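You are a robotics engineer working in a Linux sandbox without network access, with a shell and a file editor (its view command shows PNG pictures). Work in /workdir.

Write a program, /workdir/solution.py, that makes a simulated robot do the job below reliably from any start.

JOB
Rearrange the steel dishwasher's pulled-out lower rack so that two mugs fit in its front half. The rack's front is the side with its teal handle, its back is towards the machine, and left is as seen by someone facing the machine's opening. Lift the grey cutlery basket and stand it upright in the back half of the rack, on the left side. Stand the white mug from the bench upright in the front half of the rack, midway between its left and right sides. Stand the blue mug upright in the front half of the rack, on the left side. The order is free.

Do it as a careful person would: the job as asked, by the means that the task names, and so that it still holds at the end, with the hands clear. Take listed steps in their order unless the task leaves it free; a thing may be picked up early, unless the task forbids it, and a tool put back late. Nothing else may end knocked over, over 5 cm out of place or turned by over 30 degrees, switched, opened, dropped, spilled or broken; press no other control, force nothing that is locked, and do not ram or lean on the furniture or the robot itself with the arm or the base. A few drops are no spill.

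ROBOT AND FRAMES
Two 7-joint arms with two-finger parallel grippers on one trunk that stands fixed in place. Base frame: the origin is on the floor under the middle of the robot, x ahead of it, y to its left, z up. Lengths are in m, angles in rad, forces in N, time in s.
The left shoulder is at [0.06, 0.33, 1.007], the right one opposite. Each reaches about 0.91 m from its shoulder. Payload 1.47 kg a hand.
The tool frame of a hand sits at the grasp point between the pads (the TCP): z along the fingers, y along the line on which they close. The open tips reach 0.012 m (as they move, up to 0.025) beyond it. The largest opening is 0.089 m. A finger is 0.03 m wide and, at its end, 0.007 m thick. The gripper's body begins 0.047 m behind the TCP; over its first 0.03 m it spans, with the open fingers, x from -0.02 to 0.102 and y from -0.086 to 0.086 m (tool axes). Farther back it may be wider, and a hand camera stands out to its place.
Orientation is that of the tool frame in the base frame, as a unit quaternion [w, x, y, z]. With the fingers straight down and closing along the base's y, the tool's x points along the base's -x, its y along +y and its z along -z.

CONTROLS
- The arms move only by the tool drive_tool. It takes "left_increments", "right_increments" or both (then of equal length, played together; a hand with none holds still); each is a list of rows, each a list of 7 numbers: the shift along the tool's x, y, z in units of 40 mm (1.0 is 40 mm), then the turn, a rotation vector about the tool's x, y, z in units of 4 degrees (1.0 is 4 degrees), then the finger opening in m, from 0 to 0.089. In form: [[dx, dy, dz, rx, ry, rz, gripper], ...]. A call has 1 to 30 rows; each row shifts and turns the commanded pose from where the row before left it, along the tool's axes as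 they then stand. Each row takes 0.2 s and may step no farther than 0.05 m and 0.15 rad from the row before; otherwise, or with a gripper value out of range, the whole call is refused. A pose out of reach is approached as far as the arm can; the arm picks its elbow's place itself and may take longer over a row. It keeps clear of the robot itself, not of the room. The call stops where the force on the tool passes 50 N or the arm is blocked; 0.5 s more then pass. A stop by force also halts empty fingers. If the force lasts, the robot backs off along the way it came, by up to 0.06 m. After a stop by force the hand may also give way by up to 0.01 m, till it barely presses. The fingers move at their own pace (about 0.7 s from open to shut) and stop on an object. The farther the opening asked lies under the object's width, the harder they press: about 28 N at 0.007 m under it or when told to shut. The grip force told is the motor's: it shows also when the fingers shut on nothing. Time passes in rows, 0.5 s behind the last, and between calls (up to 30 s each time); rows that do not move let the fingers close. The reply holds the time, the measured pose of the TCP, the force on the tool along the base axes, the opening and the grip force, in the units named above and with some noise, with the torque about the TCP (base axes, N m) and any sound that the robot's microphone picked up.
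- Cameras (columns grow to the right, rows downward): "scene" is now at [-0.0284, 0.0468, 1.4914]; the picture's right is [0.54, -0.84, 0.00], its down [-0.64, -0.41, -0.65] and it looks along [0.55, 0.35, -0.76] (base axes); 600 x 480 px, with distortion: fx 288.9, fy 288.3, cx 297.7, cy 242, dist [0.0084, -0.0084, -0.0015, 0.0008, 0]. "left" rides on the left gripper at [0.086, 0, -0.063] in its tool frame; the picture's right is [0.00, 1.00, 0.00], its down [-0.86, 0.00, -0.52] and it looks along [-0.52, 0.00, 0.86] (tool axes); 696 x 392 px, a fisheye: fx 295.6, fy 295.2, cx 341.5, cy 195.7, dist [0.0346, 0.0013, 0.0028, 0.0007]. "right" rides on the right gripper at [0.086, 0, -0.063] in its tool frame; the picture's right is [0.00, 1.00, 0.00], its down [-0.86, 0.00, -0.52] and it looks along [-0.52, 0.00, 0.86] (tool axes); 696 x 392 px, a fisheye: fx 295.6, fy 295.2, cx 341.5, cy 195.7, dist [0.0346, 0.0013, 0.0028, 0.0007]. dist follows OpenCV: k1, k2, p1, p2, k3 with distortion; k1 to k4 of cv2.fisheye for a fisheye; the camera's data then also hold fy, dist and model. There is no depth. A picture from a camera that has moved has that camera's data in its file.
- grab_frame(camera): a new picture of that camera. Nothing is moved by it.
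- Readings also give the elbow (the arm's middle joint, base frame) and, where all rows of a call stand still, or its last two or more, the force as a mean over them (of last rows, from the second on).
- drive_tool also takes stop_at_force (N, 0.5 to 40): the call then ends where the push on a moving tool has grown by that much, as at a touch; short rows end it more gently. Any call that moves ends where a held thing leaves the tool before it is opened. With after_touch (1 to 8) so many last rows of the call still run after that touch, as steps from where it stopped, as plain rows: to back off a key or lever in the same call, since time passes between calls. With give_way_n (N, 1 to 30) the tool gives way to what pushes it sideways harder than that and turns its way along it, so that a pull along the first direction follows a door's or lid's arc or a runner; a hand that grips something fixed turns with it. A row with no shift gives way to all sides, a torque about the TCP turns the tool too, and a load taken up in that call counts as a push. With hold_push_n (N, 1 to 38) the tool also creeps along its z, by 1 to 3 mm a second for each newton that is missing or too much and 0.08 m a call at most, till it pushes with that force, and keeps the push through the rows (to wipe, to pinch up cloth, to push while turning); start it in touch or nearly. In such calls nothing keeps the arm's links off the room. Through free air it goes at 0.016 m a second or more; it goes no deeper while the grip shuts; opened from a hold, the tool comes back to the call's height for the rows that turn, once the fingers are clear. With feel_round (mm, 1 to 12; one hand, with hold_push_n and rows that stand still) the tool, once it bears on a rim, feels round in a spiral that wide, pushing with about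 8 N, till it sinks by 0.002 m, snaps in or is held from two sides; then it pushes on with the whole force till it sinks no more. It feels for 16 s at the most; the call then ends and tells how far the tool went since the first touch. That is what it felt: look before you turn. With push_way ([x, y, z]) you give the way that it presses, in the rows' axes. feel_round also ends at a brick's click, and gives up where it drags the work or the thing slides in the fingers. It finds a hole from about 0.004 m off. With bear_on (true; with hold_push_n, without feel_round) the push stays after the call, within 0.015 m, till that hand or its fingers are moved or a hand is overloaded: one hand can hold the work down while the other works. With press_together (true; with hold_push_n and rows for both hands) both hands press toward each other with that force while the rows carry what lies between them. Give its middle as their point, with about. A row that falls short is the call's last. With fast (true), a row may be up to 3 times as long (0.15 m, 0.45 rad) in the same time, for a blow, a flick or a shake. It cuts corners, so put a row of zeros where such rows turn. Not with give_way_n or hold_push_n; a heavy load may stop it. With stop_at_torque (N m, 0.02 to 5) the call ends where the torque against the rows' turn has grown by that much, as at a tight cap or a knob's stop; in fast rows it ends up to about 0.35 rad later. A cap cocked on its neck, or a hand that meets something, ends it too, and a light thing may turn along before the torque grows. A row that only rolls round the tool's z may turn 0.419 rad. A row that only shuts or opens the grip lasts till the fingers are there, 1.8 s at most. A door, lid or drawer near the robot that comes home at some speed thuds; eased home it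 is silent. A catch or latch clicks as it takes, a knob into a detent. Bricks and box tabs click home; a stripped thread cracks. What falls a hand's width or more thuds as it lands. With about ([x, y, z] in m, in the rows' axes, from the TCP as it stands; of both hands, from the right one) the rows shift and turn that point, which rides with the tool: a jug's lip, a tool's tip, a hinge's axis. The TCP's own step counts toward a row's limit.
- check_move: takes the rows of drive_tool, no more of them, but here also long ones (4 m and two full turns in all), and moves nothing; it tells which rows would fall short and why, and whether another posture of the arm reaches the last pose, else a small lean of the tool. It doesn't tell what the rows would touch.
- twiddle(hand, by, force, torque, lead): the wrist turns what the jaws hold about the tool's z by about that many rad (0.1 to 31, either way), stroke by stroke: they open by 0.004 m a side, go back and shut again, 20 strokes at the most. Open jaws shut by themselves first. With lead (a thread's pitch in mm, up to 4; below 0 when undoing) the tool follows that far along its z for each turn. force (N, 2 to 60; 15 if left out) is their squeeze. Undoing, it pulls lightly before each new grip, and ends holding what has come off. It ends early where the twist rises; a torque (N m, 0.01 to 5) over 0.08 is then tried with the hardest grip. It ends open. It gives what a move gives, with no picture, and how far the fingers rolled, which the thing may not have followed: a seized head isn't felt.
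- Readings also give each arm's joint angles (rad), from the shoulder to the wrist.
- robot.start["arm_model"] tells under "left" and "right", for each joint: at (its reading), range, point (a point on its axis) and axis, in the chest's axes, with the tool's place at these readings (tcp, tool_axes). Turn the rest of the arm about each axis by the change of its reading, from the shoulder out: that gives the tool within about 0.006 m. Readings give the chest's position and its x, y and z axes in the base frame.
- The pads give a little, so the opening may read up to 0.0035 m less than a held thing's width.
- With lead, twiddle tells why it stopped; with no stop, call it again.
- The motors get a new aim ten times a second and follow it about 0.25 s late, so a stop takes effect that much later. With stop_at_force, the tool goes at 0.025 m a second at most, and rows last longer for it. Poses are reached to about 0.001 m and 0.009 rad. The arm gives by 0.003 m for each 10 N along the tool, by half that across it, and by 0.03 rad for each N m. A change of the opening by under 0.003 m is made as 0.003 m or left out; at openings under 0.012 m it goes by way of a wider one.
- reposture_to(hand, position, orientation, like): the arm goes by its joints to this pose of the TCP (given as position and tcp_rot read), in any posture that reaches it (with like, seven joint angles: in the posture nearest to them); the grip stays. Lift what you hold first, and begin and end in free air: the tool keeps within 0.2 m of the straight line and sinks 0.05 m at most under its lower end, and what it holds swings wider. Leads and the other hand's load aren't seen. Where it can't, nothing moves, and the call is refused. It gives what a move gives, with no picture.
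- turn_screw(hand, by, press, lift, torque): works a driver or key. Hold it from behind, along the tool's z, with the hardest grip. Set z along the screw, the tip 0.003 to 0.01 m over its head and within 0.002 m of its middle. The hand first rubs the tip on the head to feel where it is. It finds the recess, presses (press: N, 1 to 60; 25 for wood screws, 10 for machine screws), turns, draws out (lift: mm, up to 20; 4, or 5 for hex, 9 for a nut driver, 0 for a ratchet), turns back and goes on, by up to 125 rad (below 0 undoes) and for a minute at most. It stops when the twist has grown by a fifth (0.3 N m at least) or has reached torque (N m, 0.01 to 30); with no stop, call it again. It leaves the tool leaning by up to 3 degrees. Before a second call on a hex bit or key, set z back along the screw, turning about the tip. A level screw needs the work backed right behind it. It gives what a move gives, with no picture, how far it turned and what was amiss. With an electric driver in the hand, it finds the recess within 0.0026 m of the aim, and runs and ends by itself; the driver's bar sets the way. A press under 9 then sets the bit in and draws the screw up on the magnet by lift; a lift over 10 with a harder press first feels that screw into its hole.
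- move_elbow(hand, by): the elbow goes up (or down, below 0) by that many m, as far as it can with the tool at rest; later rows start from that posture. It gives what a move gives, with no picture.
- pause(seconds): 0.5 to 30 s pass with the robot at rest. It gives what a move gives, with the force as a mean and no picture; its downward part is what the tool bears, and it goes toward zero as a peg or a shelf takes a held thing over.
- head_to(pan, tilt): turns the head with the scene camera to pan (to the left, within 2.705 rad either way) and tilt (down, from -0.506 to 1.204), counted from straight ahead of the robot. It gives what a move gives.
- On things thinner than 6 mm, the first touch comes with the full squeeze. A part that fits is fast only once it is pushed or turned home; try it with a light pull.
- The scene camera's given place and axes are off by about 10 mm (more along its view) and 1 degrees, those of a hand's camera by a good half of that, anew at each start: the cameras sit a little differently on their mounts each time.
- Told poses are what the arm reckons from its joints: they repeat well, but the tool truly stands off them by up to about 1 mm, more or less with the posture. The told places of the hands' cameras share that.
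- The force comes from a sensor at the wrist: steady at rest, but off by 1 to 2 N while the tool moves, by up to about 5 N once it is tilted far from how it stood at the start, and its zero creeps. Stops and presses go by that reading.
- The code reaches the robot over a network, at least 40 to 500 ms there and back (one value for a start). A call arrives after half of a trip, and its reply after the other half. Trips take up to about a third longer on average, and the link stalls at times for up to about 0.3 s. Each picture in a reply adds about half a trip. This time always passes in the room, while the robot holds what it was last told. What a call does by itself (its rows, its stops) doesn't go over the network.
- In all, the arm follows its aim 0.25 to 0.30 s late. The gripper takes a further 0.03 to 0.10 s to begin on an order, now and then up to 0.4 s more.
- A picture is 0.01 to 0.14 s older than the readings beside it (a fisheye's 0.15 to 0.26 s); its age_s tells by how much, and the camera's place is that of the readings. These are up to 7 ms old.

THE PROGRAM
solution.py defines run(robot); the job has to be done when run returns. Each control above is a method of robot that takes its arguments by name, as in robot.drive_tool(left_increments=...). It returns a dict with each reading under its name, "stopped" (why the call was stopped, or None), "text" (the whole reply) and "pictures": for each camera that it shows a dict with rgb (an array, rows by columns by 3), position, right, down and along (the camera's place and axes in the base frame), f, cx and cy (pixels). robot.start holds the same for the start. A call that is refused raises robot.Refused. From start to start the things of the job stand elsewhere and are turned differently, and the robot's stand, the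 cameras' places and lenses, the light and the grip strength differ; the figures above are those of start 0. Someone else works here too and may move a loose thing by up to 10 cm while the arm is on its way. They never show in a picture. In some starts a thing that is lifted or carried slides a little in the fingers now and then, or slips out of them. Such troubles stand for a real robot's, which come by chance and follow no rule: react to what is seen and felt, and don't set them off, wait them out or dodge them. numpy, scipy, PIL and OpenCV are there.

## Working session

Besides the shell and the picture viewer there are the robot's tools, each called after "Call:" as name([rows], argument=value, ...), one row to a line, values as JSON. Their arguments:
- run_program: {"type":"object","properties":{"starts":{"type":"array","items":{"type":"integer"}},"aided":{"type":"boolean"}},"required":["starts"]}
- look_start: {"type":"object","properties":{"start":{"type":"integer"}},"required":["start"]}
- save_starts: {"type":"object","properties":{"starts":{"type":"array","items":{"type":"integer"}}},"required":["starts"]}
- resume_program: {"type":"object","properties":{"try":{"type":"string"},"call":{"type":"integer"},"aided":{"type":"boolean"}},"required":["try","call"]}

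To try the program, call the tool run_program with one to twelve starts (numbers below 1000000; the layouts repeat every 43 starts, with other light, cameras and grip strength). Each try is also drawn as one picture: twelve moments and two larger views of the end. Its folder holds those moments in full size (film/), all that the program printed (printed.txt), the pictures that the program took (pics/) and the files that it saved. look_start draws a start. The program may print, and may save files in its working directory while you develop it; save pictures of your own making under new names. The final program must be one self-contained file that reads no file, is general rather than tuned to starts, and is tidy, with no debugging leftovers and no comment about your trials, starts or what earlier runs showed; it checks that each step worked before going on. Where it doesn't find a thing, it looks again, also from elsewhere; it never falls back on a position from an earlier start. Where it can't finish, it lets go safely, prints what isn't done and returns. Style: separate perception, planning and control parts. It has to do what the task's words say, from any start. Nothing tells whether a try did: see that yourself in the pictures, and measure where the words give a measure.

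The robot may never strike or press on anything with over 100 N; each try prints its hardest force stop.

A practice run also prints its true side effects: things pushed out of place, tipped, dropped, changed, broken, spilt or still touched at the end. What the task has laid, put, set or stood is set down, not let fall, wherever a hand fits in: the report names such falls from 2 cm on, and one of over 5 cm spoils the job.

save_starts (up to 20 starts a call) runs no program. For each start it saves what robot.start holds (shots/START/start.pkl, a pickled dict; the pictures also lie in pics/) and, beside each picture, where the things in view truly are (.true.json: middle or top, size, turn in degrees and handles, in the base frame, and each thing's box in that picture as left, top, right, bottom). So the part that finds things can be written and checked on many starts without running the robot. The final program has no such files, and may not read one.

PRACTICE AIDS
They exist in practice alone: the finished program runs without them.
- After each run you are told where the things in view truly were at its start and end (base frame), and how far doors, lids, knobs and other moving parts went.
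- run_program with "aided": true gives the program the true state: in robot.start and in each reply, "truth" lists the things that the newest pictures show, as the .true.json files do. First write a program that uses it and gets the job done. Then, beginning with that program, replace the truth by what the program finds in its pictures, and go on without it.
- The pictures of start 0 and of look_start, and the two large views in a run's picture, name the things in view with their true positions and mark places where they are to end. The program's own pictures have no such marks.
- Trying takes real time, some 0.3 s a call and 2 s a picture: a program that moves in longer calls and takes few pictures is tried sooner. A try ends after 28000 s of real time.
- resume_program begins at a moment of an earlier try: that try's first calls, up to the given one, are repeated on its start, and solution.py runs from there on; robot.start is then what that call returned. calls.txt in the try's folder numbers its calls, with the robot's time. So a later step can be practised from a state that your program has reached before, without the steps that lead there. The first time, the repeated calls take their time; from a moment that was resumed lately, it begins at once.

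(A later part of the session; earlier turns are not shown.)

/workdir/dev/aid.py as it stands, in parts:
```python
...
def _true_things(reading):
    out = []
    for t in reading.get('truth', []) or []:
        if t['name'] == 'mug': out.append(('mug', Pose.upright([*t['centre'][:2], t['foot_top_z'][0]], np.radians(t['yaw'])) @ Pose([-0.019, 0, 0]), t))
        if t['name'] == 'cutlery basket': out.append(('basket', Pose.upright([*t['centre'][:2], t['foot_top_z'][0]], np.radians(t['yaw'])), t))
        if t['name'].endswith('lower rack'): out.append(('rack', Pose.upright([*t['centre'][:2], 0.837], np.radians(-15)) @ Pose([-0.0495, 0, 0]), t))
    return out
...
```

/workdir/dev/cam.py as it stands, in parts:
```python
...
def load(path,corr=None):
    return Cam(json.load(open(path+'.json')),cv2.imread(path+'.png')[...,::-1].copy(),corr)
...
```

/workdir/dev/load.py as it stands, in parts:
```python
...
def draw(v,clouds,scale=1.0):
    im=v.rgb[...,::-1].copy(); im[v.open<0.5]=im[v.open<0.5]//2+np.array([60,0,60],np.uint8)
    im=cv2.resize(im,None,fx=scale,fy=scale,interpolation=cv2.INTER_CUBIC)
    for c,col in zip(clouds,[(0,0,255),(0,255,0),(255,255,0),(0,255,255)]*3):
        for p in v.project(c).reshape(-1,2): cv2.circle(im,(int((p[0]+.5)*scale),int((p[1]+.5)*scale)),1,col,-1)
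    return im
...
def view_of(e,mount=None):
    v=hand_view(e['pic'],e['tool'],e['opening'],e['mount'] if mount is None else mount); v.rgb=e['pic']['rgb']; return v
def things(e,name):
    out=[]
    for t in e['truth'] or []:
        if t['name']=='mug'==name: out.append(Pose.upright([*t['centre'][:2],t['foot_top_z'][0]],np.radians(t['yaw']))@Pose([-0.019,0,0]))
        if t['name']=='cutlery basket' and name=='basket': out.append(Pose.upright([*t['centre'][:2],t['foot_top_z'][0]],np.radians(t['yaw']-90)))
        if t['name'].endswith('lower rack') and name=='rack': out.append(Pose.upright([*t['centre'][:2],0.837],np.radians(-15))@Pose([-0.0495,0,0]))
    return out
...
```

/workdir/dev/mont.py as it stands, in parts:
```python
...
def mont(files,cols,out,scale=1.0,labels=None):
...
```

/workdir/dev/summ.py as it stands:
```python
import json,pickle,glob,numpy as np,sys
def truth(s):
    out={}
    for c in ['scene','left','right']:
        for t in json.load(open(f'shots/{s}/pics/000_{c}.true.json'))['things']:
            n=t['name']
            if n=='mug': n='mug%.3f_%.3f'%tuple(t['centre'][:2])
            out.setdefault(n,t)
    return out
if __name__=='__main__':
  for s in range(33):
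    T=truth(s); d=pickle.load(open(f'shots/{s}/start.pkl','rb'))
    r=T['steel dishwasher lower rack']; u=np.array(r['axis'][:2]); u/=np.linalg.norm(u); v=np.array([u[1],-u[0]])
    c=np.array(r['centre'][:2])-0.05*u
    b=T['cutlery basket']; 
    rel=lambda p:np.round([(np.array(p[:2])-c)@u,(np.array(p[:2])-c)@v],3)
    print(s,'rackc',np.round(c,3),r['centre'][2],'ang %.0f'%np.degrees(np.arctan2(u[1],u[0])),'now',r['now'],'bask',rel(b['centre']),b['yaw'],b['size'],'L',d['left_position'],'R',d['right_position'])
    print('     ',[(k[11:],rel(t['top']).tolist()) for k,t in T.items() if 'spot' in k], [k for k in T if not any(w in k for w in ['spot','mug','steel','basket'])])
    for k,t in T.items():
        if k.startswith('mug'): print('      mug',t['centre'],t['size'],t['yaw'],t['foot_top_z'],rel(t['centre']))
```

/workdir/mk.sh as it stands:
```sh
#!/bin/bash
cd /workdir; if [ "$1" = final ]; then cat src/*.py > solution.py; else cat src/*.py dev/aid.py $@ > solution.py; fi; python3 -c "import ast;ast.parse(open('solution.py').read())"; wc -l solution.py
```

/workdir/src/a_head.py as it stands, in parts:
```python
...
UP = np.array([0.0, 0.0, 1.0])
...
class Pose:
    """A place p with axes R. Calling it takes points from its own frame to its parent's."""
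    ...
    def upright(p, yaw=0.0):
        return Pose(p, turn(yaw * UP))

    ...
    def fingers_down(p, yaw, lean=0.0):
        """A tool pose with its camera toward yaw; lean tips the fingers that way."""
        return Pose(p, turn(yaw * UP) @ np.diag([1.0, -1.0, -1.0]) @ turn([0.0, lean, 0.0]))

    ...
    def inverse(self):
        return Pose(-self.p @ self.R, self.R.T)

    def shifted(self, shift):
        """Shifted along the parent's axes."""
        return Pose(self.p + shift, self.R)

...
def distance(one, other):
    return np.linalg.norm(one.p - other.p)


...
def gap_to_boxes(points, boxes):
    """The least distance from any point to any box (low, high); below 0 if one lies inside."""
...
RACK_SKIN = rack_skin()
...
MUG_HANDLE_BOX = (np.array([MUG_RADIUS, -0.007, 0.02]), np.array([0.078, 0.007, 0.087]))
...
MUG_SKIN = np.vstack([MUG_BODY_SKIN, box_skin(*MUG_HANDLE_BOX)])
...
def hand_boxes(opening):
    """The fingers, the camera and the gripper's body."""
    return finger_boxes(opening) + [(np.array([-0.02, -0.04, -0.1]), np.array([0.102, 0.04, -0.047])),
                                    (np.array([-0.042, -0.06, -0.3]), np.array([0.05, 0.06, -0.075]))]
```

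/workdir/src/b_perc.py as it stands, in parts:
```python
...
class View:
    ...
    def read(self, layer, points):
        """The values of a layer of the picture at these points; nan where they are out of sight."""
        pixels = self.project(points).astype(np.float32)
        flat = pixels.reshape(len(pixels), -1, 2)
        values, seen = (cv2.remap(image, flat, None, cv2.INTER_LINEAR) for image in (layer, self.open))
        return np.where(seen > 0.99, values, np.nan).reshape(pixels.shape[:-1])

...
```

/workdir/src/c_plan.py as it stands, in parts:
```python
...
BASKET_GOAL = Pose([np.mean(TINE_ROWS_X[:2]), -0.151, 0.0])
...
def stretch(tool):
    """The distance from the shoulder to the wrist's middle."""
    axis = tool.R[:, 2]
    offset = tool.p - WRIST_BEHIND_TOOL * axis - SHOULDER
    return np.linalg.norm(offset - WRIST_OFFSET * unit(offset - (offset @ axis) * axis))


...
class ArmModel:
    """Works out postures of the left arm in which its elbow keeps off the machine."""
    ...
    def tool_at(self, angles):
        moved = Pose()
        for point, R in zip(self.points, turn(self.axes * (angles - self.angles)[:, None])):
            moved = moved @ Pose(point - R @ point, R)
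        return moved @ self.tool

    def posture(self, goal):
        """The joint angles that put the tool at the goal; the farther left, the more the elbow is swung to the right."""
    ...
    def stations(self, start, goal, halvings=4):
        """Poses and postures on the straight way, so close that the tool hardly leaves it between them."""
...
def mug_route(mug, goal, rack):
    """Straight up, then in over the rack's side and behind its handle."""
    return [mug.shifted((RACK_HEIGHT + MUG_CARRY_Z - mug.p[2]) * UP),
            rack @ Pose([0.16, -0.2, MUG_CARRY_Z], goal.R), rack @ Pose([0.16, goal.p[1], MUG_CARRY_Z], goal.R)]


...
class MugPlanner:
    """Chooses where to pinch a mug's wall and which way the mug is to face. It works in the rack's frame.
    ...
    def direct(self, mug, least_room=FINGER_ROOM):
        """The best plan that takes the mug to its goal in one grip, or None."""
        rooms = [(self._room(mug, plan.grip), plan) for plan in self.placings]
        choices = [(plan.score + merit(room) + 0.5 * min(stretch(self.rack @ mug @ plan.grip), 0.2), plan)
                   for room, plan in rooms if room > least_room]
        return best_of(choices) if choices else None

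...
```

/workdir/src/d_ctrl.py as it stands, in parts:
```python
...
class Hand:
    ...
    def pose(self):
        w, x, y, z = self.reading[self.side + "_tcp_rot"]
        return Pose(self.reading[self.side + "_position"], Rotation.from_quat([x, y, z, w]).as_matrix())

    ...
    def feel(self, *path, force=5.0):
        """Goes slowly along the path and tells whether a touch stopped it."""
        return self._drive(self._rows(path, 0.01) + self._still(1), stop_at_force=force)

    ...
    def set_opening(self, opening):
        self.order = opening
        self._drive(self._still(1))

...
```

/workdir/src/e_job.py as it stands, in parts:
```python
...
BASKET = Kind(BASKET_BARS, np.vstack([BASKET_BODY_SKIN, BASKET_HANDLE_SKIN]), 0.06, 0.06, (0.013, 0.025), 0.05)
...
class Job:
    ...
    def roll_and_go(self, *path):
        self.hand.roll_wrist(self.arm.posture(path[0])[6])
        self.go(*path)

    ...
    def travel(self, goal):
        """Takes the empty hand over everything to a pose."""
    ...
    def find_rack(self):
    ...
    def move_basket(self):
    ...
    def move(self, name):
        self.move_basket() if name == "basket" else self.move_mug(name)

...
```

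View /workdir/runs/015_start1/film.png

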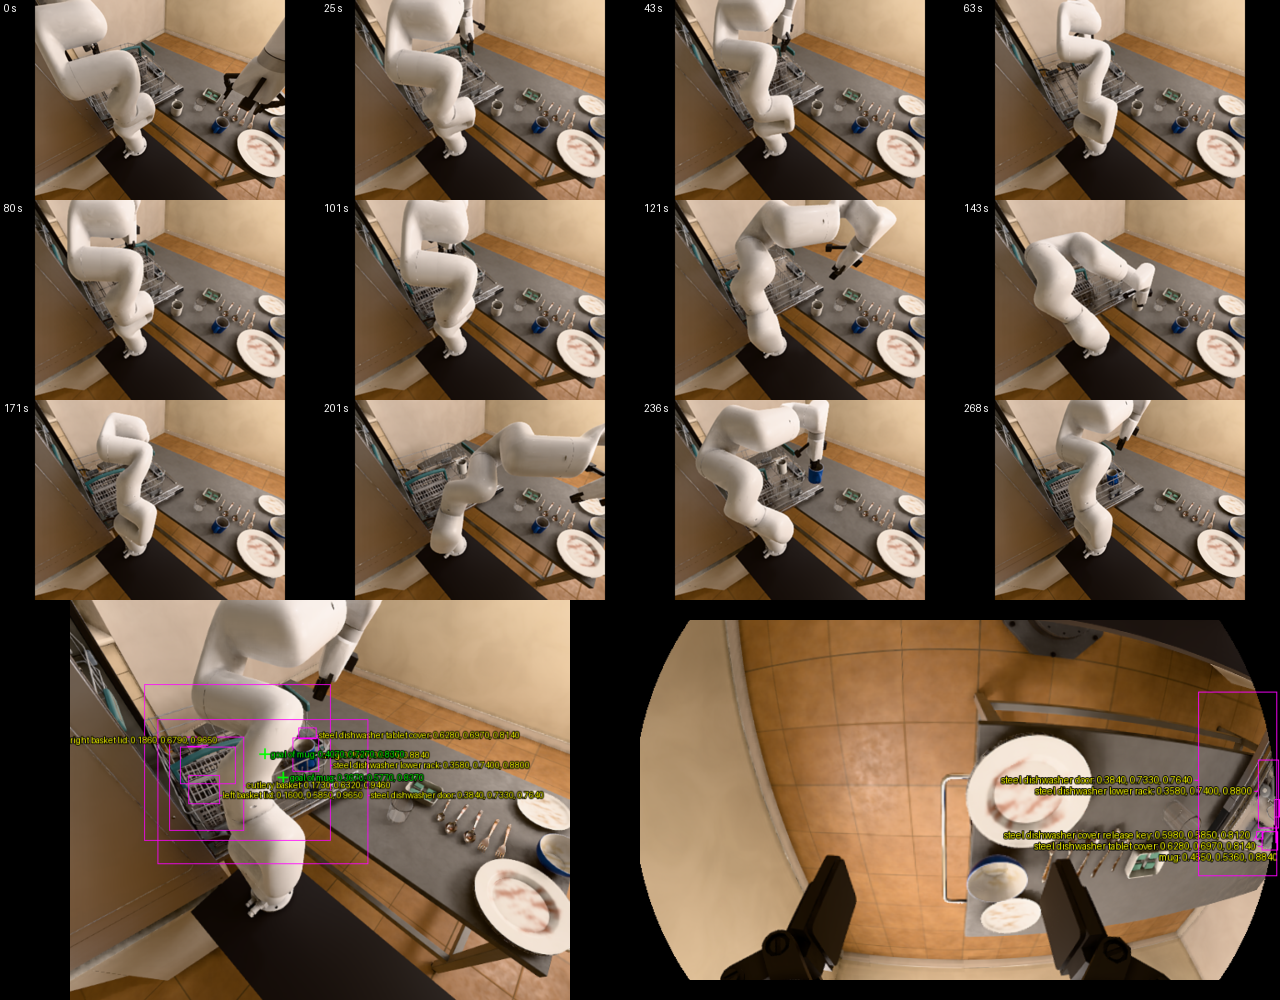

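```bash
cd /workdir && sed -n 84,108p runs/015_start2/calls.txt | cut -c1-260; echo ...; sed -n 160,185p runs/015_start2/calls.txt | cut -c1-260
cat > dev/t20.py <<'EOF'
exec(open('dev/load.py').read())
import glob
def load_dir(d):
    L=pickle.load(open(d+'/log.pkl','rb'))
    for e in L:
        e['pic']['rgb']=cv2.imdecode(e['pic']['rgb'],1); e['tool']=Pose(*e['tool'])
        for k in ('rack','grip'): e[k]=None if e[k] is None else Pose(*e[k])
    return L
L=load_dir('runs/015_start2'); ims=[]
for i in (16,17,21,22):
    e=L[i]; v=view_of(e); rack=things(e,'rack')[0]; m=min(things(e,'mug'),key=lambda m:distance(m,e['tool']))
    t=rack.inverse()@e['tool']; mm=rack.inverse()@m
    print(i,'tool',t.p,np.degrees(t.yaw),'mug',mm.p,np.degrees(mm.yaw), 'room',gap_to_boxes(t.inverse()(RACK_SKIN),hand_boxes(0.0076)),[round(gap_to_boxes(t.inverse()(RACK_SKIN),[b]),4) for b in hand_boxes(0.0076)],gap_to_boxes(mm.inverse()(RACK_SKIN),[MUG_HANDLE_BOX]))
    ims.append(draw(v,[],1.2))
mont(ims,2,'v/a.png')
EOF
python3 dev/t20.py; cat dev/mont.py
```

```text
84 127.0 s drive_tool
85 128.3 s reposture_to
86 129.5 s reposture_to
87 134.0 s reposture_to
88 136.0 s reposture_to
89 137.2 s reposture_to
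90 138.4 s reposture_to
91 140.4 s reposture_to
92 142.0 s reposture_to
93 143.2 s reposture_to
94 144.5 s reposture_to
95 146.2 s reposture_to
96 147.4 s reposture_to
97 147.6 s grab_frame
98 149.7 s drive_tool
99 149.8 s grab_frame
100 154.1 s drive_tool
101 154.2 s grab_frame
102 156.5 s drive_tool
103 156.7 s grab_frame
104 160.4 s drive_tool
105 160.6 s grab_frame
106 163.0 s drive_tool
107 163.2 s grab_frame
108 166.7 s drive_tool
...
160 238.2 s reposture_to
161 239.4 s reposture_to
162 240.6 s reposture_to
163 240.8 s grab_frame
164 242.4 s reposture_to
165 243.7 s reposture_to
166 244.8 s reposture_to
167 246.0 s reposture_to
168 248.0 s reposture_to
169 248.2 s grab_frame
170 250.1 s drive_tool
171 251.4 s reposture_to
172 253.0 s reposture_to
173 254.2 s reposture_to
174 255.3 s reposture_to
175 256.6 s reposture_to
176 256.7 s grab_frame
177 260.6 s drive_tool
178 260.7 s grab_frame
179 262.2 s drive_tool
180 264.2 s drive_tool
181 266.4 s reposture_to
182 267.6 s reposture_to
183 278.2 s drive_tool
184 279.3 s drive_tool
185 281.0 s drive_tool
16 tool [ 0.191  -0.0346  0.1839] -179.82098438331846 mug [0.1894 0.0001 0.095 ] 87.00000000000001 room 0.039006579409781646 [np.float64(0.0439), np.float64(0.0439), np.float64(0.039), np.float64(0.0391), np.float64(0.0467), np.float64(0.0472), np.float64(0.0467), np.float64(0.0561)] 0.049708531578696126
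17 tool [ 0.2018 -0.0341  0.118 ] -179.8314193026613 mug [0.2014 0.0004 0.029 ] 86.0 room 0.007806317272139131 [np.float64(0.0367), np.float64(0.0368), np.float64(0.0291), np.float64(0.0292), np.float64(0.0293), np.float64(0.0294), np.float64(0.0293), np.float64(0.0078)] 0.040297933261949095
21 tool [ 0.2035 -0.0333  0.1199] 179.82425842696745 mug [0.2028 0.0028 0.033 ] 86.0 room 0.0044748630957495775 [np.float64(0.0355), np.float64(0.0355), np.float64(0.0266), np.float64(0.0265), np.float64(0.0266), np.float64(0.0265), np.float64(0.0265), np.float64(0.0045)] 0.038770586191799766
22 tool [ 0.2199 -0.0496  0.2985] 114.7225292030069 mug [ 0.202  -0.0006  0.    ] 87.00000000000001 room 0.06631263981718832 [np.float64(0.0723), np.float64(0.0663), np.float64(0.098), np.float64(0.0949), np.float64(0.1302), np.float64(0.1288), np.float64(0.1288), np.float64(0.1466)] 0.04110529755331974
import sys,cv2,numpy as np
def mont(files,cols,out,scale=1.0,labels=None):
    ims=[cv2.imread(f) if isinstance(f,str) else f for f in files]
    ims=[cv2.resize(i,None,fx=scale,fy=scale,interpolation=cv2.INTER_AREA if scale<1 else cv2.INTER_CUBIC) for i in ims]
    h=max(i.shape[0] for i in ims); w=max(i.shape[1] for i in ims)
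    rows=(len(ims)+cols-1)//cols
    M=np.zeros((rows*h,cols*w,3),np.uint8)
    for k,i in enumerate(ims):
        i=i.copy()
        if labels: cv2.putText(i,str(labels[k]),(5,18),0,0.6,(0,255,255),2)
        M[k//cols*h:k//cols*h+i.shape[0],k%cols*w:k%cols*w+i.shape[1]]=i
    cv2.imwrite(out,M)
if __name__=='__main__':
    out=sys.argv[1]; cols=int(sys.argv[2]); sc=float(sys.argv[3]); fs=sys.argv[4:]
    mont(fs,cols,out,sc,labels=[f.split('/')[-3]+'/'+f.split('/')[-1][:-4] if f.count('/')>=2 else f for f in fs])
```

View /workdir/v/a.png

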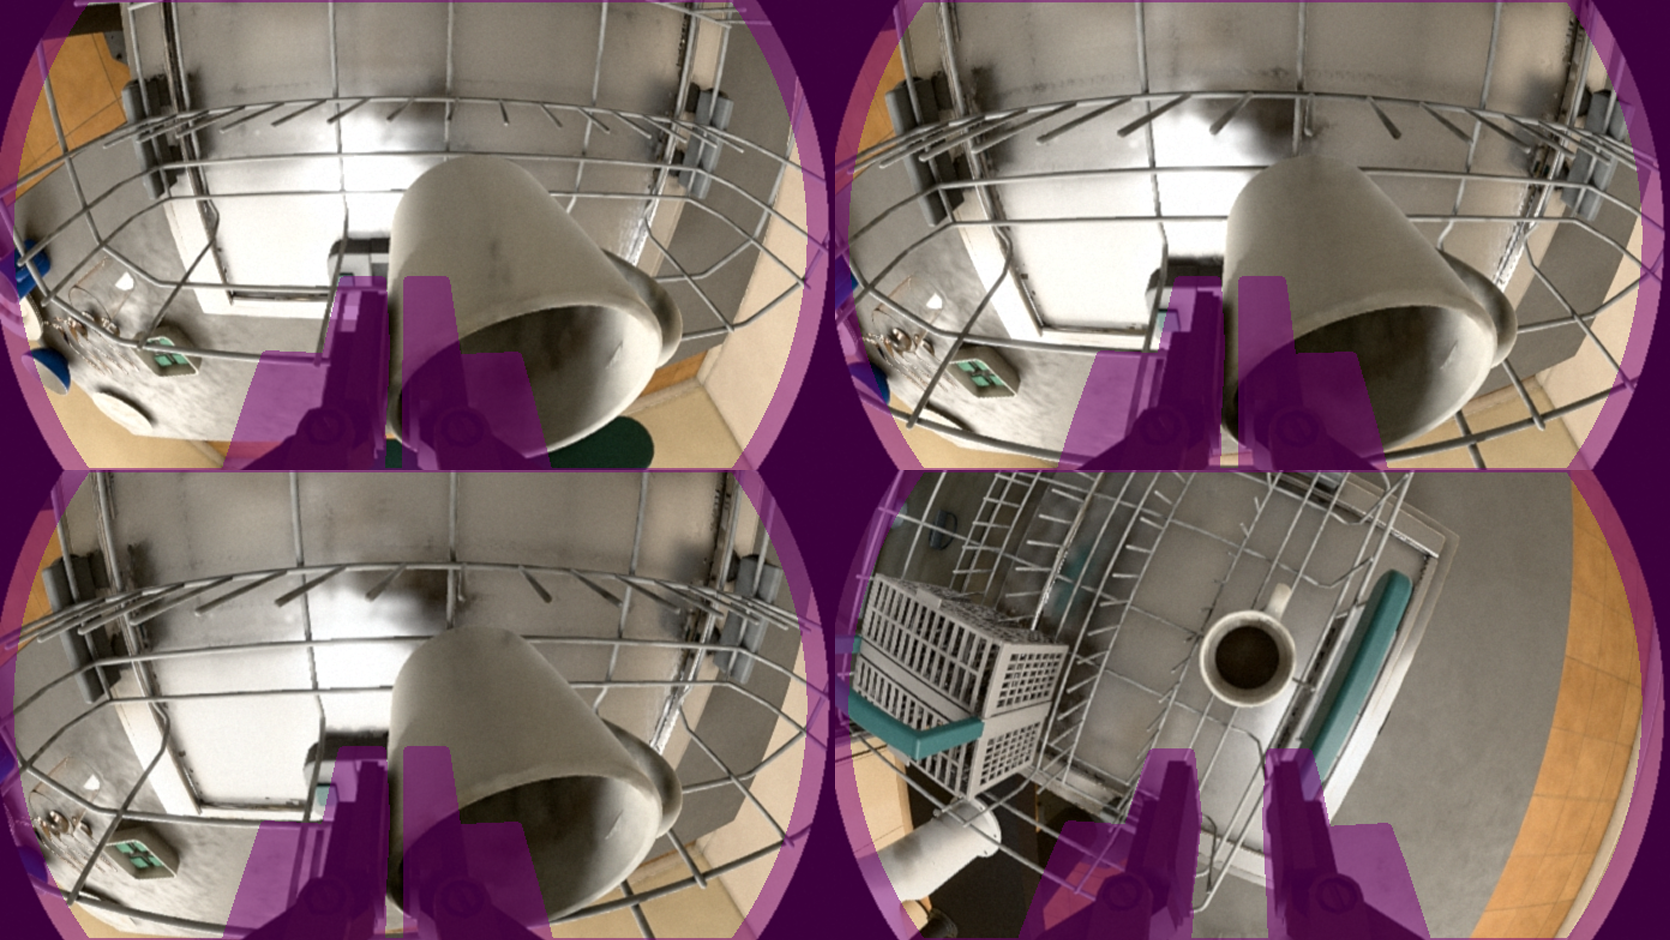

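```bash
cd /workdir && cat >> dev/load.py <<'EOF'
def load_dir(d):
    L=pickle.load(open(glob.glob('runs/'+d+'*')[0]+'/log.pkl','rb'))
    for e in L:
        e['pic']['rgb']=cv2.imdecode(e['pic']['rgb'],1); e['tool']=Pose(*e['tool'])
        for k in ('rack','grip'): e[k]=None if e[k] is None else Pose(*e[k])
    return L
def start_of(s): return pickle.load(open(f'shots/{s%43}/start.pkl','rb'))
EOF
cat > dev/t21.py <<'EOF'
exec(open('dev/load.py').read())
L=load_dir('015_start2'); e=L[31]; rack=e['rack']; arm=ArmModel(start_of(2)); m=min(things(e,'mug'),key=lambda m:distance(m,e['tool']))
print(arm.limits)
pl=MugPlanner('blue',rack,[BASKET_GOAL(BASKET.skin),Pose.upright((0.2,0,0),1.5)(MUG_SKIN)],[]); plan=pl.direct(rack.inverse()@m)
print(plan.grip.p,np.degrees(plan.goal.yaw),(m@plan.grip).p,e['tool'].p)
lifted,entry,over=(p@plan.grip for p in mug_route(m,plan.goal,rack))
for n,p in (('grip',m@plan.grip),('lifted',lifted),('entry',entry),('over',over)):
    q=arm.posture(p); print(n,p.p,round(stretch(p),3),q,distance(arm.tool_at(q),p))
for p,q in arm.stations((m@plan.grip).shifted(0.07*UP),lifted): print(p.p,q,distance(arm.tool_at(q),p))
EOF
python3 dev/t21.py; cat dev/e7.py; cat dev/fake.py
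```

```text
[[-3.0543  3.0543]
 [-2.0246  2.0595]
 [-3.0543  3.0543]
 [-0.0524  3.1591]
 [-3.0543  3.0543]
 [-1.6581  3.1067]
 [-3.0543  3.0543]]
[-0.0353 -0.0062  0.085 ] -90.00000000000001 [ 0.5703 -0.0904  0.795 ] [ 0.5677 -0.0908  0.7946]
grip [ 0.5703 -0.0904  0.795 ] 0.586 [ 0.6895  0.8506 -0.      1.2883  0.      1.0028  0.829 ] 2.1177399473806828e-11
lifted [ 0.5703 -0.0904  1.082 ] 0.668 [ 0.6896  0.8875 -0.0003  0.3998  0.0003  1.8079  0.8289] 0.007286268486513228
entry [0.4185 0.5529 1.082 ] 0.473 [-1.1657 -0.2274  0.5357  1.9146  0.1166  1.4245  2.3957] 2.811300822337404e-12
over [0.4301 0.5964 1.082 ] 0.498 [-0.9564 -0.0818  0.3166  1.7977  0.0257  1.4218  2.4095] 1.0113708715783133e-11
[ 0.5703 -0.0904  0.9735] [ 0.6895  0.7354 -0.      0.9688  0.      1.4375  0.829 ] 7.491965124230324e-13
[ 0.5703 -0.0904  1.0278] [ 0.6895  0.8257 -0.      0.6566  0.      1.6594  0.829 ] 4.392676211814937e-13
[ 0.5703 -0.0904  1.082 ] [ 0.6896  0.8875 -0.0003  0.3998  0.0003  1.8079  0.8289] 0.007286268486513228
def run(robot):
    job=Job(robot); H=job.hand; _LAST[0]=robot.start
    job.rack=rack=[t for t in _true_things(robot.start) if t[0]=='rack'][0][1]
    o=Hand(robot,'right'); o.move(Pose([0.35,-0.38,1.15],o.pose.R))
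    job.rest(); print(H.joints, H.reading['time_s'])
    for az in np.arange(0.6,1.4,0.04):
        q=np.array([-az,0.03,0,1.5,0,1.6,0.0]); T=job.arm.tool_at(q)
        try: H.reposture(T,q)
        except Trouble as t: print('T',t); break
        finally: print(round(az,2),H.joints,H.reading['time_s'],distance(H.pose,T))
exec(open('dev/load.py').read())
exec(open('dev/room.py').read())
class Fake:
    class Refused(Exception): pass
    def __init__(s,n):
        s.start=pickle.load(open(f'shots/{n}/start.pkl','rb')); s.M=Arm2(s.start); s.q=np.array(s.start['left_joint angles']); s.rack=true_rack(n); s.w=0.089; s.log=[]; s.nrep=0
        s.cmd=s.M.chain(s.q)[0]; s.start['left_position']=s.cmd.p
    def reply(s,stopped=None):
        t=s.M.chain(s.q)[0]; x,y,z,w=Rotation.from_matrix(t.R).as_quat()
        return {**s.start,'left_position':t.p,'left_tcp_rot':[w,x,y,z],'left_joint angles':s.q,'left_gripper_width':s.w,'stopped':stopped}
    def note(s,qs):
        f=sys._getframe(2); names=[]
        while f: names.append(f.f_code.co_name); f=f.f_back
        names=[n for n in names if n[0] not in '_<' and n not in('move','run','go')]
        balls=s.rack.inverse()(np.vstack([s.M.balls(q) for q in qs])); qs=np.array(qs); s.neck=min(getattr(s,'neck',1),min(np.linalg.norm(s.M.chain(q)[1][3][:2]) for q in qs))
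        s.log.append((gap_to_boxes(balls,MACHINE_BOXES)-ARM_RADIUS,np.minimum(qs-s.M.limits[:,0],s.M.limits[:,1]-qs).min(),'<'.join(names[:4]),qs[-1].round(2)))
    def drive_tool(s,left_increments=None,right_increments=None,**k):
        if right_increments is not None: return {**s.start,'stopped':None,'right_position':[0.25,-0.35,1.147]}
        qs=[s.q]
        for r in left_increments:
            s.cmd=s.cmd.nudged(np.r_[np.array(r[:3])*0.04,np.radians(4*np.array(r[3:6]))])
            for _ in range(2): s.q=s.M.step(s.q,s.cmd)
            qs.append(s.q); s.w=max(r[6],0.0185 if s.job.hand.pose.p[2]>1.0 else 0.007) if r[6]==0 and s.w>0.02 else (s.w if r[6]==0 else r[6])
        s.note(qs[1:]); 
        return s.reply('as much as was asked' if k and s.job.held else None)
    def reposture_to(s,hand,position,orientation,like):
        w,x,y,z=orientation; P=Pose(position,Rotation.from_quat([x,y,z,w]).as_matrix()); like=np.array(like)
        for _ in range(30): like=s.M.step(like,P)
        qs=np.linspace(s.q,like,9); s.note(qs[1:]); s.q=np.array(like); s.nrep+=1
        T=[s.M.chain(q)[0] for q in qs]; s.sink=max(getattr(s,'sink',0)*(s.nrep>9),min(T[0].p[2],T[-1].p[2])-min(t.p[2] for t in T)); s.miss=max(getattr(s,'miss',0),np.linalg.norm(T[-1].p-position))
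        if s.job.held or not hasattr(s,'dev'): s.dev=max(getattr(s,'dev',0),max(np.linalg.norm(t.p-l) for t,l in zip(T,np.linspace(T[0].p,T[-1].p,9)))); s.tilt=max(getattr(s,'tilt',0),max(np.pi-t.tilt for t in T)-np.pi+T[0].tilt)
        s.cmd=s.M.chain(s.q)[0]; return s.reply()
class FV:
    def without(s,*a): return s
    def read(s,l,p): return np.zeros(len(p))
def simulate(n,mugs=None,verbose=False):
    F=Fake(n); T=truth(n); rack=F.rack
    ms=sorted([v for k,v in T.items() if k.startswith('mug')],key=lambda v:-v['centre'][1])
    things=dict(zip(('white','blue'),[Pose.upright([*v['centre'][:2],0.71],np.radians(v['yaw']))@Pose([-0.019,0,0]) for v in ms]))
    if mugs: things=mugs(things,rack)
    things['basket']=rack@Pose([0.1,0.028,0]); G=globals()
    class J(Job):
        def look(s): return FV()
        def confirm(s,kind,pose): return pose
        def review_hold(s): pass
        def lower(s,goal,stations):
            s.hand.feel(*(s.tool_for(goal,x) for x in [*stations,0*UP])); s.let_go(); things[s.now]=rack@goal
        def let_go(s): things[s.now]=s.held_pose(); Job.let_go(s)
        def move(s,name): s.now=name; Job.move(s,name)
    def Jinit(robot): F.job=J(robot); return F.job
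    G['spot_rack']=lambda *a:rack; G['survey_rack']=lambda *a:Fit(rack,1,1,np.zeros(6)); G['find_basket']=lambda *a:things['basket']
    G['find_rims']=lambda v,f,h:[Fit(things[F.job.now],1,1,0)]*int(distance(f,things[F.job.now])<h[0]*1.4); G['blueness']=lambda *a:np.nan; G['turn_to_handle']=lambda v,m,c:things[c]
    G['clutter_layer']=lambda *a:None
    out=[]; G['print']=lambda *a:(out.append(' '.join(map(str,a))) if verbose or not str(a[0]).startswith('DBG') or 'aside' in a[0] else None)
    old=G['Job']; 
    try:
        code=run.__code__; import types
        types.FunctionType(code,{**G,'Job':Jinit})(F)
    except Trouble as t: out.append('TROUBLE '+str(t))
    del G['print']
    start=F.M.room([np.array(F.start['left_joint angles'])],rack)
    worst=sorted(F.log[1:])[:2]
    print(n,'start %.3f esc %.3f'%(start,F.log[0][0]),'rep',F.nrep,'dev %.3f tilt %.2f sink %.3f miss %.3f neck %.2f'%(F.dev,F.tilt,F.sink,F.miss,F.neck),'lim %.2f'%min(l[1] for l in F.log),[(round(float(w[0]),3),w[2]) for w in worst],out if not verbose else '')
    if verbose: print('\n'.join(out)); [print(round(l[0],3),round(l[1],2),l[2],l[3]) for l in F.log]
if __name__=='__main__':
    for n in (map(int,sys.argv[1:]) if sys.argv[1:] else range(33)): simulate(n,verbose=len(sys.argv)==2)
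```

```bash
cd /workdir && cat > dev/e8.py <<'EOF'
def run(robot):
    job=Job(robot); H=job.hand; _LAST[0]=robot.start
    job.find_rack(); job.move_basket()
    job.rack=rack=[t for t in _true_things(robot.start) if t[0]=='rack'][0][1]
    H.set_opening(0.024)
    for yaw,lean,z in ((180,0,0.085),(180,0,0.10),(180,0,0.12),(180,0,0.135),(180,-10,0.085),(165,0,0.10),(150,0,0.10),(135,0,0.10),(120,0,0.10),(90,0,0.10)):
        P=lambda x,zz: rack@Pose.fingers_down((x,0.0,zz),np.radians(yaw),np.radians(lean))
        x0=0.18 if z<0.1 else 0.165
        try:
            job.travel(P(x0,0.2)) if H.pose.p[2]>1.06 else job.roll_and_go(P(x0,0.2))
            t=H.feel(P(x0,z),force=3)
            if not t: t=H.feel(P(0.235,z),force=3)
            p=(rack.inverse()@H.pose); print('PROBE',yaw,lean,z,t,p.p,H.reading['left_ft_force'],H.reading['left_moment'],'model',round(gap_to_boxes(p.inverse()(RACK_SKIN),hand_boxes(0.024)),4))
            H.move(P(x0,p.p[2]),P(x0,0.2),step=0.025)
        except Trouble as t: print('T',t); break
EOF
./mk.sh dev/e8.py
```

```text
1219 solution.py
```

Call:
run_program(starts=[2], aided=true)

```text
start 2: the program ran to its end; ended at 210 s after 108 calls; force stops 0; side effects: none; picture: runs/016_start2/film.png
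truly, at the start (base frame, m): cutlery basket middle [0.414, 0.754, 0.946], turned 75.0 degrees; lower rack back left spot top [0.173, 0.628, 0.837], turned 75.0 degrees; mug middle [0.431, 0.233, 0.757], turned -147.0 degrees; mug middle [0.48, -0.021, 0.757], turned 90.0 degrees; lower rack front left spot top [0.367, 0.577, 0.837], turned 75.0 degrees; left basket lid middle [0.401, 0.707, 0.965], turned to -0.0 degrees (shut 0.0, open 86.0); steel dishwasher lower rack middle [0.357, 0.74, 0.88], slid to 0.525 (shut 0.0, open 0.525); right basket lid middle [0.426, 0.801, 0.965], turned to -0.0 degrees (shut 0.0, open 86.0); steel dishwasher cover release key middle [0.597, 0.585, 0.812], slid to -0.0 (shut 0.0, open 0.002); used tumbler middle [0.565, 0.176, 0.756], turned 90.0 degrees; steel dishwasher door middle [0.384, 0.733, 0.764], turned to 90.0 degrees (shut 0.0, open 90.0); steel dishwasher tablet cover middle [0.627, 0.697, 0.814], slid to 0.066 (shut 0.0, open 0.066); spoon middle [0.707, -0.004, 0.719], turned 177.0 degrees; spoon middle [0.713, -0.064, 0.719], turned -178.0 degrees; teaspoon middle [0.713, 0.051, 0.717], turned -176.0 degrees
truly, at the end (base frame, m): cutlery basket middle [0.173, 0.633, 0.946], turned 75.0 degrees; mug middle [0.431, 0.233, 0.757], turned -147.0 degrees; mug middle [0.48, -0.021, 0.757], turned 90.0 degrees; lower rack front left spot top [0.367, 0.577, 0.837], turned 75.0 degrees; steel dishwasher lower rack middle [0.357, 0.74, 0.88], slid to 0.525 (shut 0.0, open 0.525); steel dishwasher tablet cover middle [0.627, 0.697, 0.814], slid to 0.066 (shut 0.0, open 0.066); steel dishwasher door middle [0.384, 0.733, 0.764], turned to 90.0 degrees (shut 0.0, open 90.0); steel dishwasher cover release key middle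 [0.597, 0.585, 0.812], slid to -0.0 (shut 0.0, open 0.002); right basket lid middle [0.186, 0.68, 0.965], turned to -0.0 degrees (shut 0.0, open 86.0); left basket lid middle [0.161, 0.586, 0.965], turned to -0.0 degrees (shut 0.0, open 86.0)
truly, parts that move: left basket lid turns from 0 (shut) to 86 (open) degrees: -0 at the start, -0 to -0 on the way, -0 at the end; steel dishwasher lower rack slides from 0 (shut) to 525 (open) mm: 525 at the start, 524.9 to 525 on the way, 525 at the end; right basket lid turns from 0 (shut) to 86 (open) degrees: -0 at the start, -0 to -0 on the way, -0 at the end; steel dishwasher cover release key slides from 0 (shut) to 2 (open) mm: -0 at the start, -0 to -0 on the way, -0 at the end; steel dishwasher door turns from 0 (shut) to 90 (open) degrees: 90 at the start, 90 to 90 on the way, 90 at the end; steel dishwasher tablet cover slides from 0 (shut) to 66 (open) mm: 66 at the start, 66 to 66 on the way, 66 at the end; steel dishwasher upper rack slides from 0 (shut) to 440 (open) mm: 0 at the start, 0 to 0 on the way, 0 at the end
52)] 0.99 0.67 1.0 0.75
ERR locate basket [ 3.1 -0.3 -2.8] yaw -90.0 tilt 0.5 0
LOOK 5 confirm<g<take 0.0 q [-0.75, -0.365, 0.264, 2.002, 0.094, 1.491, 2.63] w 0.06
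DBG confirm 0.96 0.88 [ 0.0017 -0.0003  0.0022]
ERR confirm basket [ 4.6 -1.  -0.6] yaw -90.1 tilt 0.5 0
LOOK 6 confirm<g<take 0.0 q [-0.75, -0.365, 0.264, 2.002, 0.094, 1.491, 2.63] w 0.06
DBG confirm 0.82 0.72 [-0.0007 -0.0003  0.0005]
ERR confirm basket [ 3.9 -1.1 -0. ] yaw -90.0 tilt 0.5 0
LOOK 7 review_hold<g<move_basket 0.0 q [-0.75, -0.365, 0.264, 2.002, 0.094, 1.491, 2.63] w 0.0184
DBG held [np.float64(0.92), np.float64(0.92), np.float64(0.44), np.float64(0.9), np.float64(0.92)] 0.63
DBG track 0.67 0.19 [ 0.0009 -0.      0.    ]
ERR held basket [-21.  -86.5  88.9] yaw -90.0 tilt 0.3 0
GRIP [-0.0003 -0.0004  0.1989] 171.4
LOOK 8 review_hold<g<lower 0.0 q [-0.75, -0.365, 0.264, 2.002, 0.094, 1.491, 2.63] w 0.0184
DBG held [np.float64(0.91), np.float64(0.91), np.float64(0.43), np.float64(0.89), np.float64(0.42)] 0.62
DBG track 0.63 0.37 [-0.0016  0.      0.    ]
ERR held basket [-240.6 -121.4   87.8] yaw -90.0 tilt 0.2 0
GRIP [ 0.     -0.0002  0.1989] 171.4
LOOK 9 review_hold<g<lower 0.0 q [-0.75, -0.365, 0.264, 2.002, 0.094, 1.491, 2.63] w 0.0184
DBG held [np.float64(0.92), np.float64(0.92), np.float64(0.4), np.float64(0.9), np.float64(0.27)] 0.62
DBG track 0.63 0.4 [0.0013 0.     0.    ]
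ERR held basket [-238.3 -121.1    1. ] yaw -90.0 tilt 0.1 0
GRIP [ 0.0001 -0.0001  0.199 ] 171.5
DBG lowered True [0.     0.0003 0.001 ] 0.1
PROBE 180 0 0.085 True [0.2    0.0005 0.0851] [-0.8, 0.0, 0.2] [0.0, -0.08, -0.01] model 0.0084
PROBE 180 0 0.1 True [ 0.2002 -0.0001  0.1007] [-1.2, 0.1, -0.2] [-0.02, -0.11, 0.0] model 0.0084
PROBE 180 0 0.12 True [0.2292 0.0001 0.1202] [-0.7, 0.0, 0.2] [-0.01, -0.07, 0.0] model -0.0101
PROBE 180 0 0.135 True [0.232  0.0002 0.1349] [-0.9, 0.4, 0.0] [-0.02, -0.07, 0.02] model -0.0019
PROBE 180 -10 0.085 True [0.2148 0.0002 0.0848] [-0.9, 0.4, 0.2] [-0.05, -0.11, -0.04] model 0.0077
PROBE 165 0 0.1 True [ 0.1973 -0.0008  0.1003] [-0.6, 0.2, 0.3] [-0.03, -0.06, -0.01] model -0.0017
PROBE 150 0 0.1 True [ 0.1991 -0.0002  0.1   ] [-0.4, 0.1, 0.0] [-0.01, -0.04, -0.02] model -0.0097
PROBE 135 0 0.1 True [0.2044 0.0002 0.0998] [-0.3, 0.3, -0.1] [-0.03, -0.03, -0.02] model -0.0157
PROBE 120 0 0.1 True [0.2044 0.0009 0.1001] [-0.4, 0.3, 0.2] [-0.04, -0.03, 0.0] model -0.0175
PROBE 90 0 0.1 True [ 0.2014 -0.0002  0.1001] [-1.5, 0.3, -0.2] [-0.03, -0.1, -0.01] model -0.0118
```

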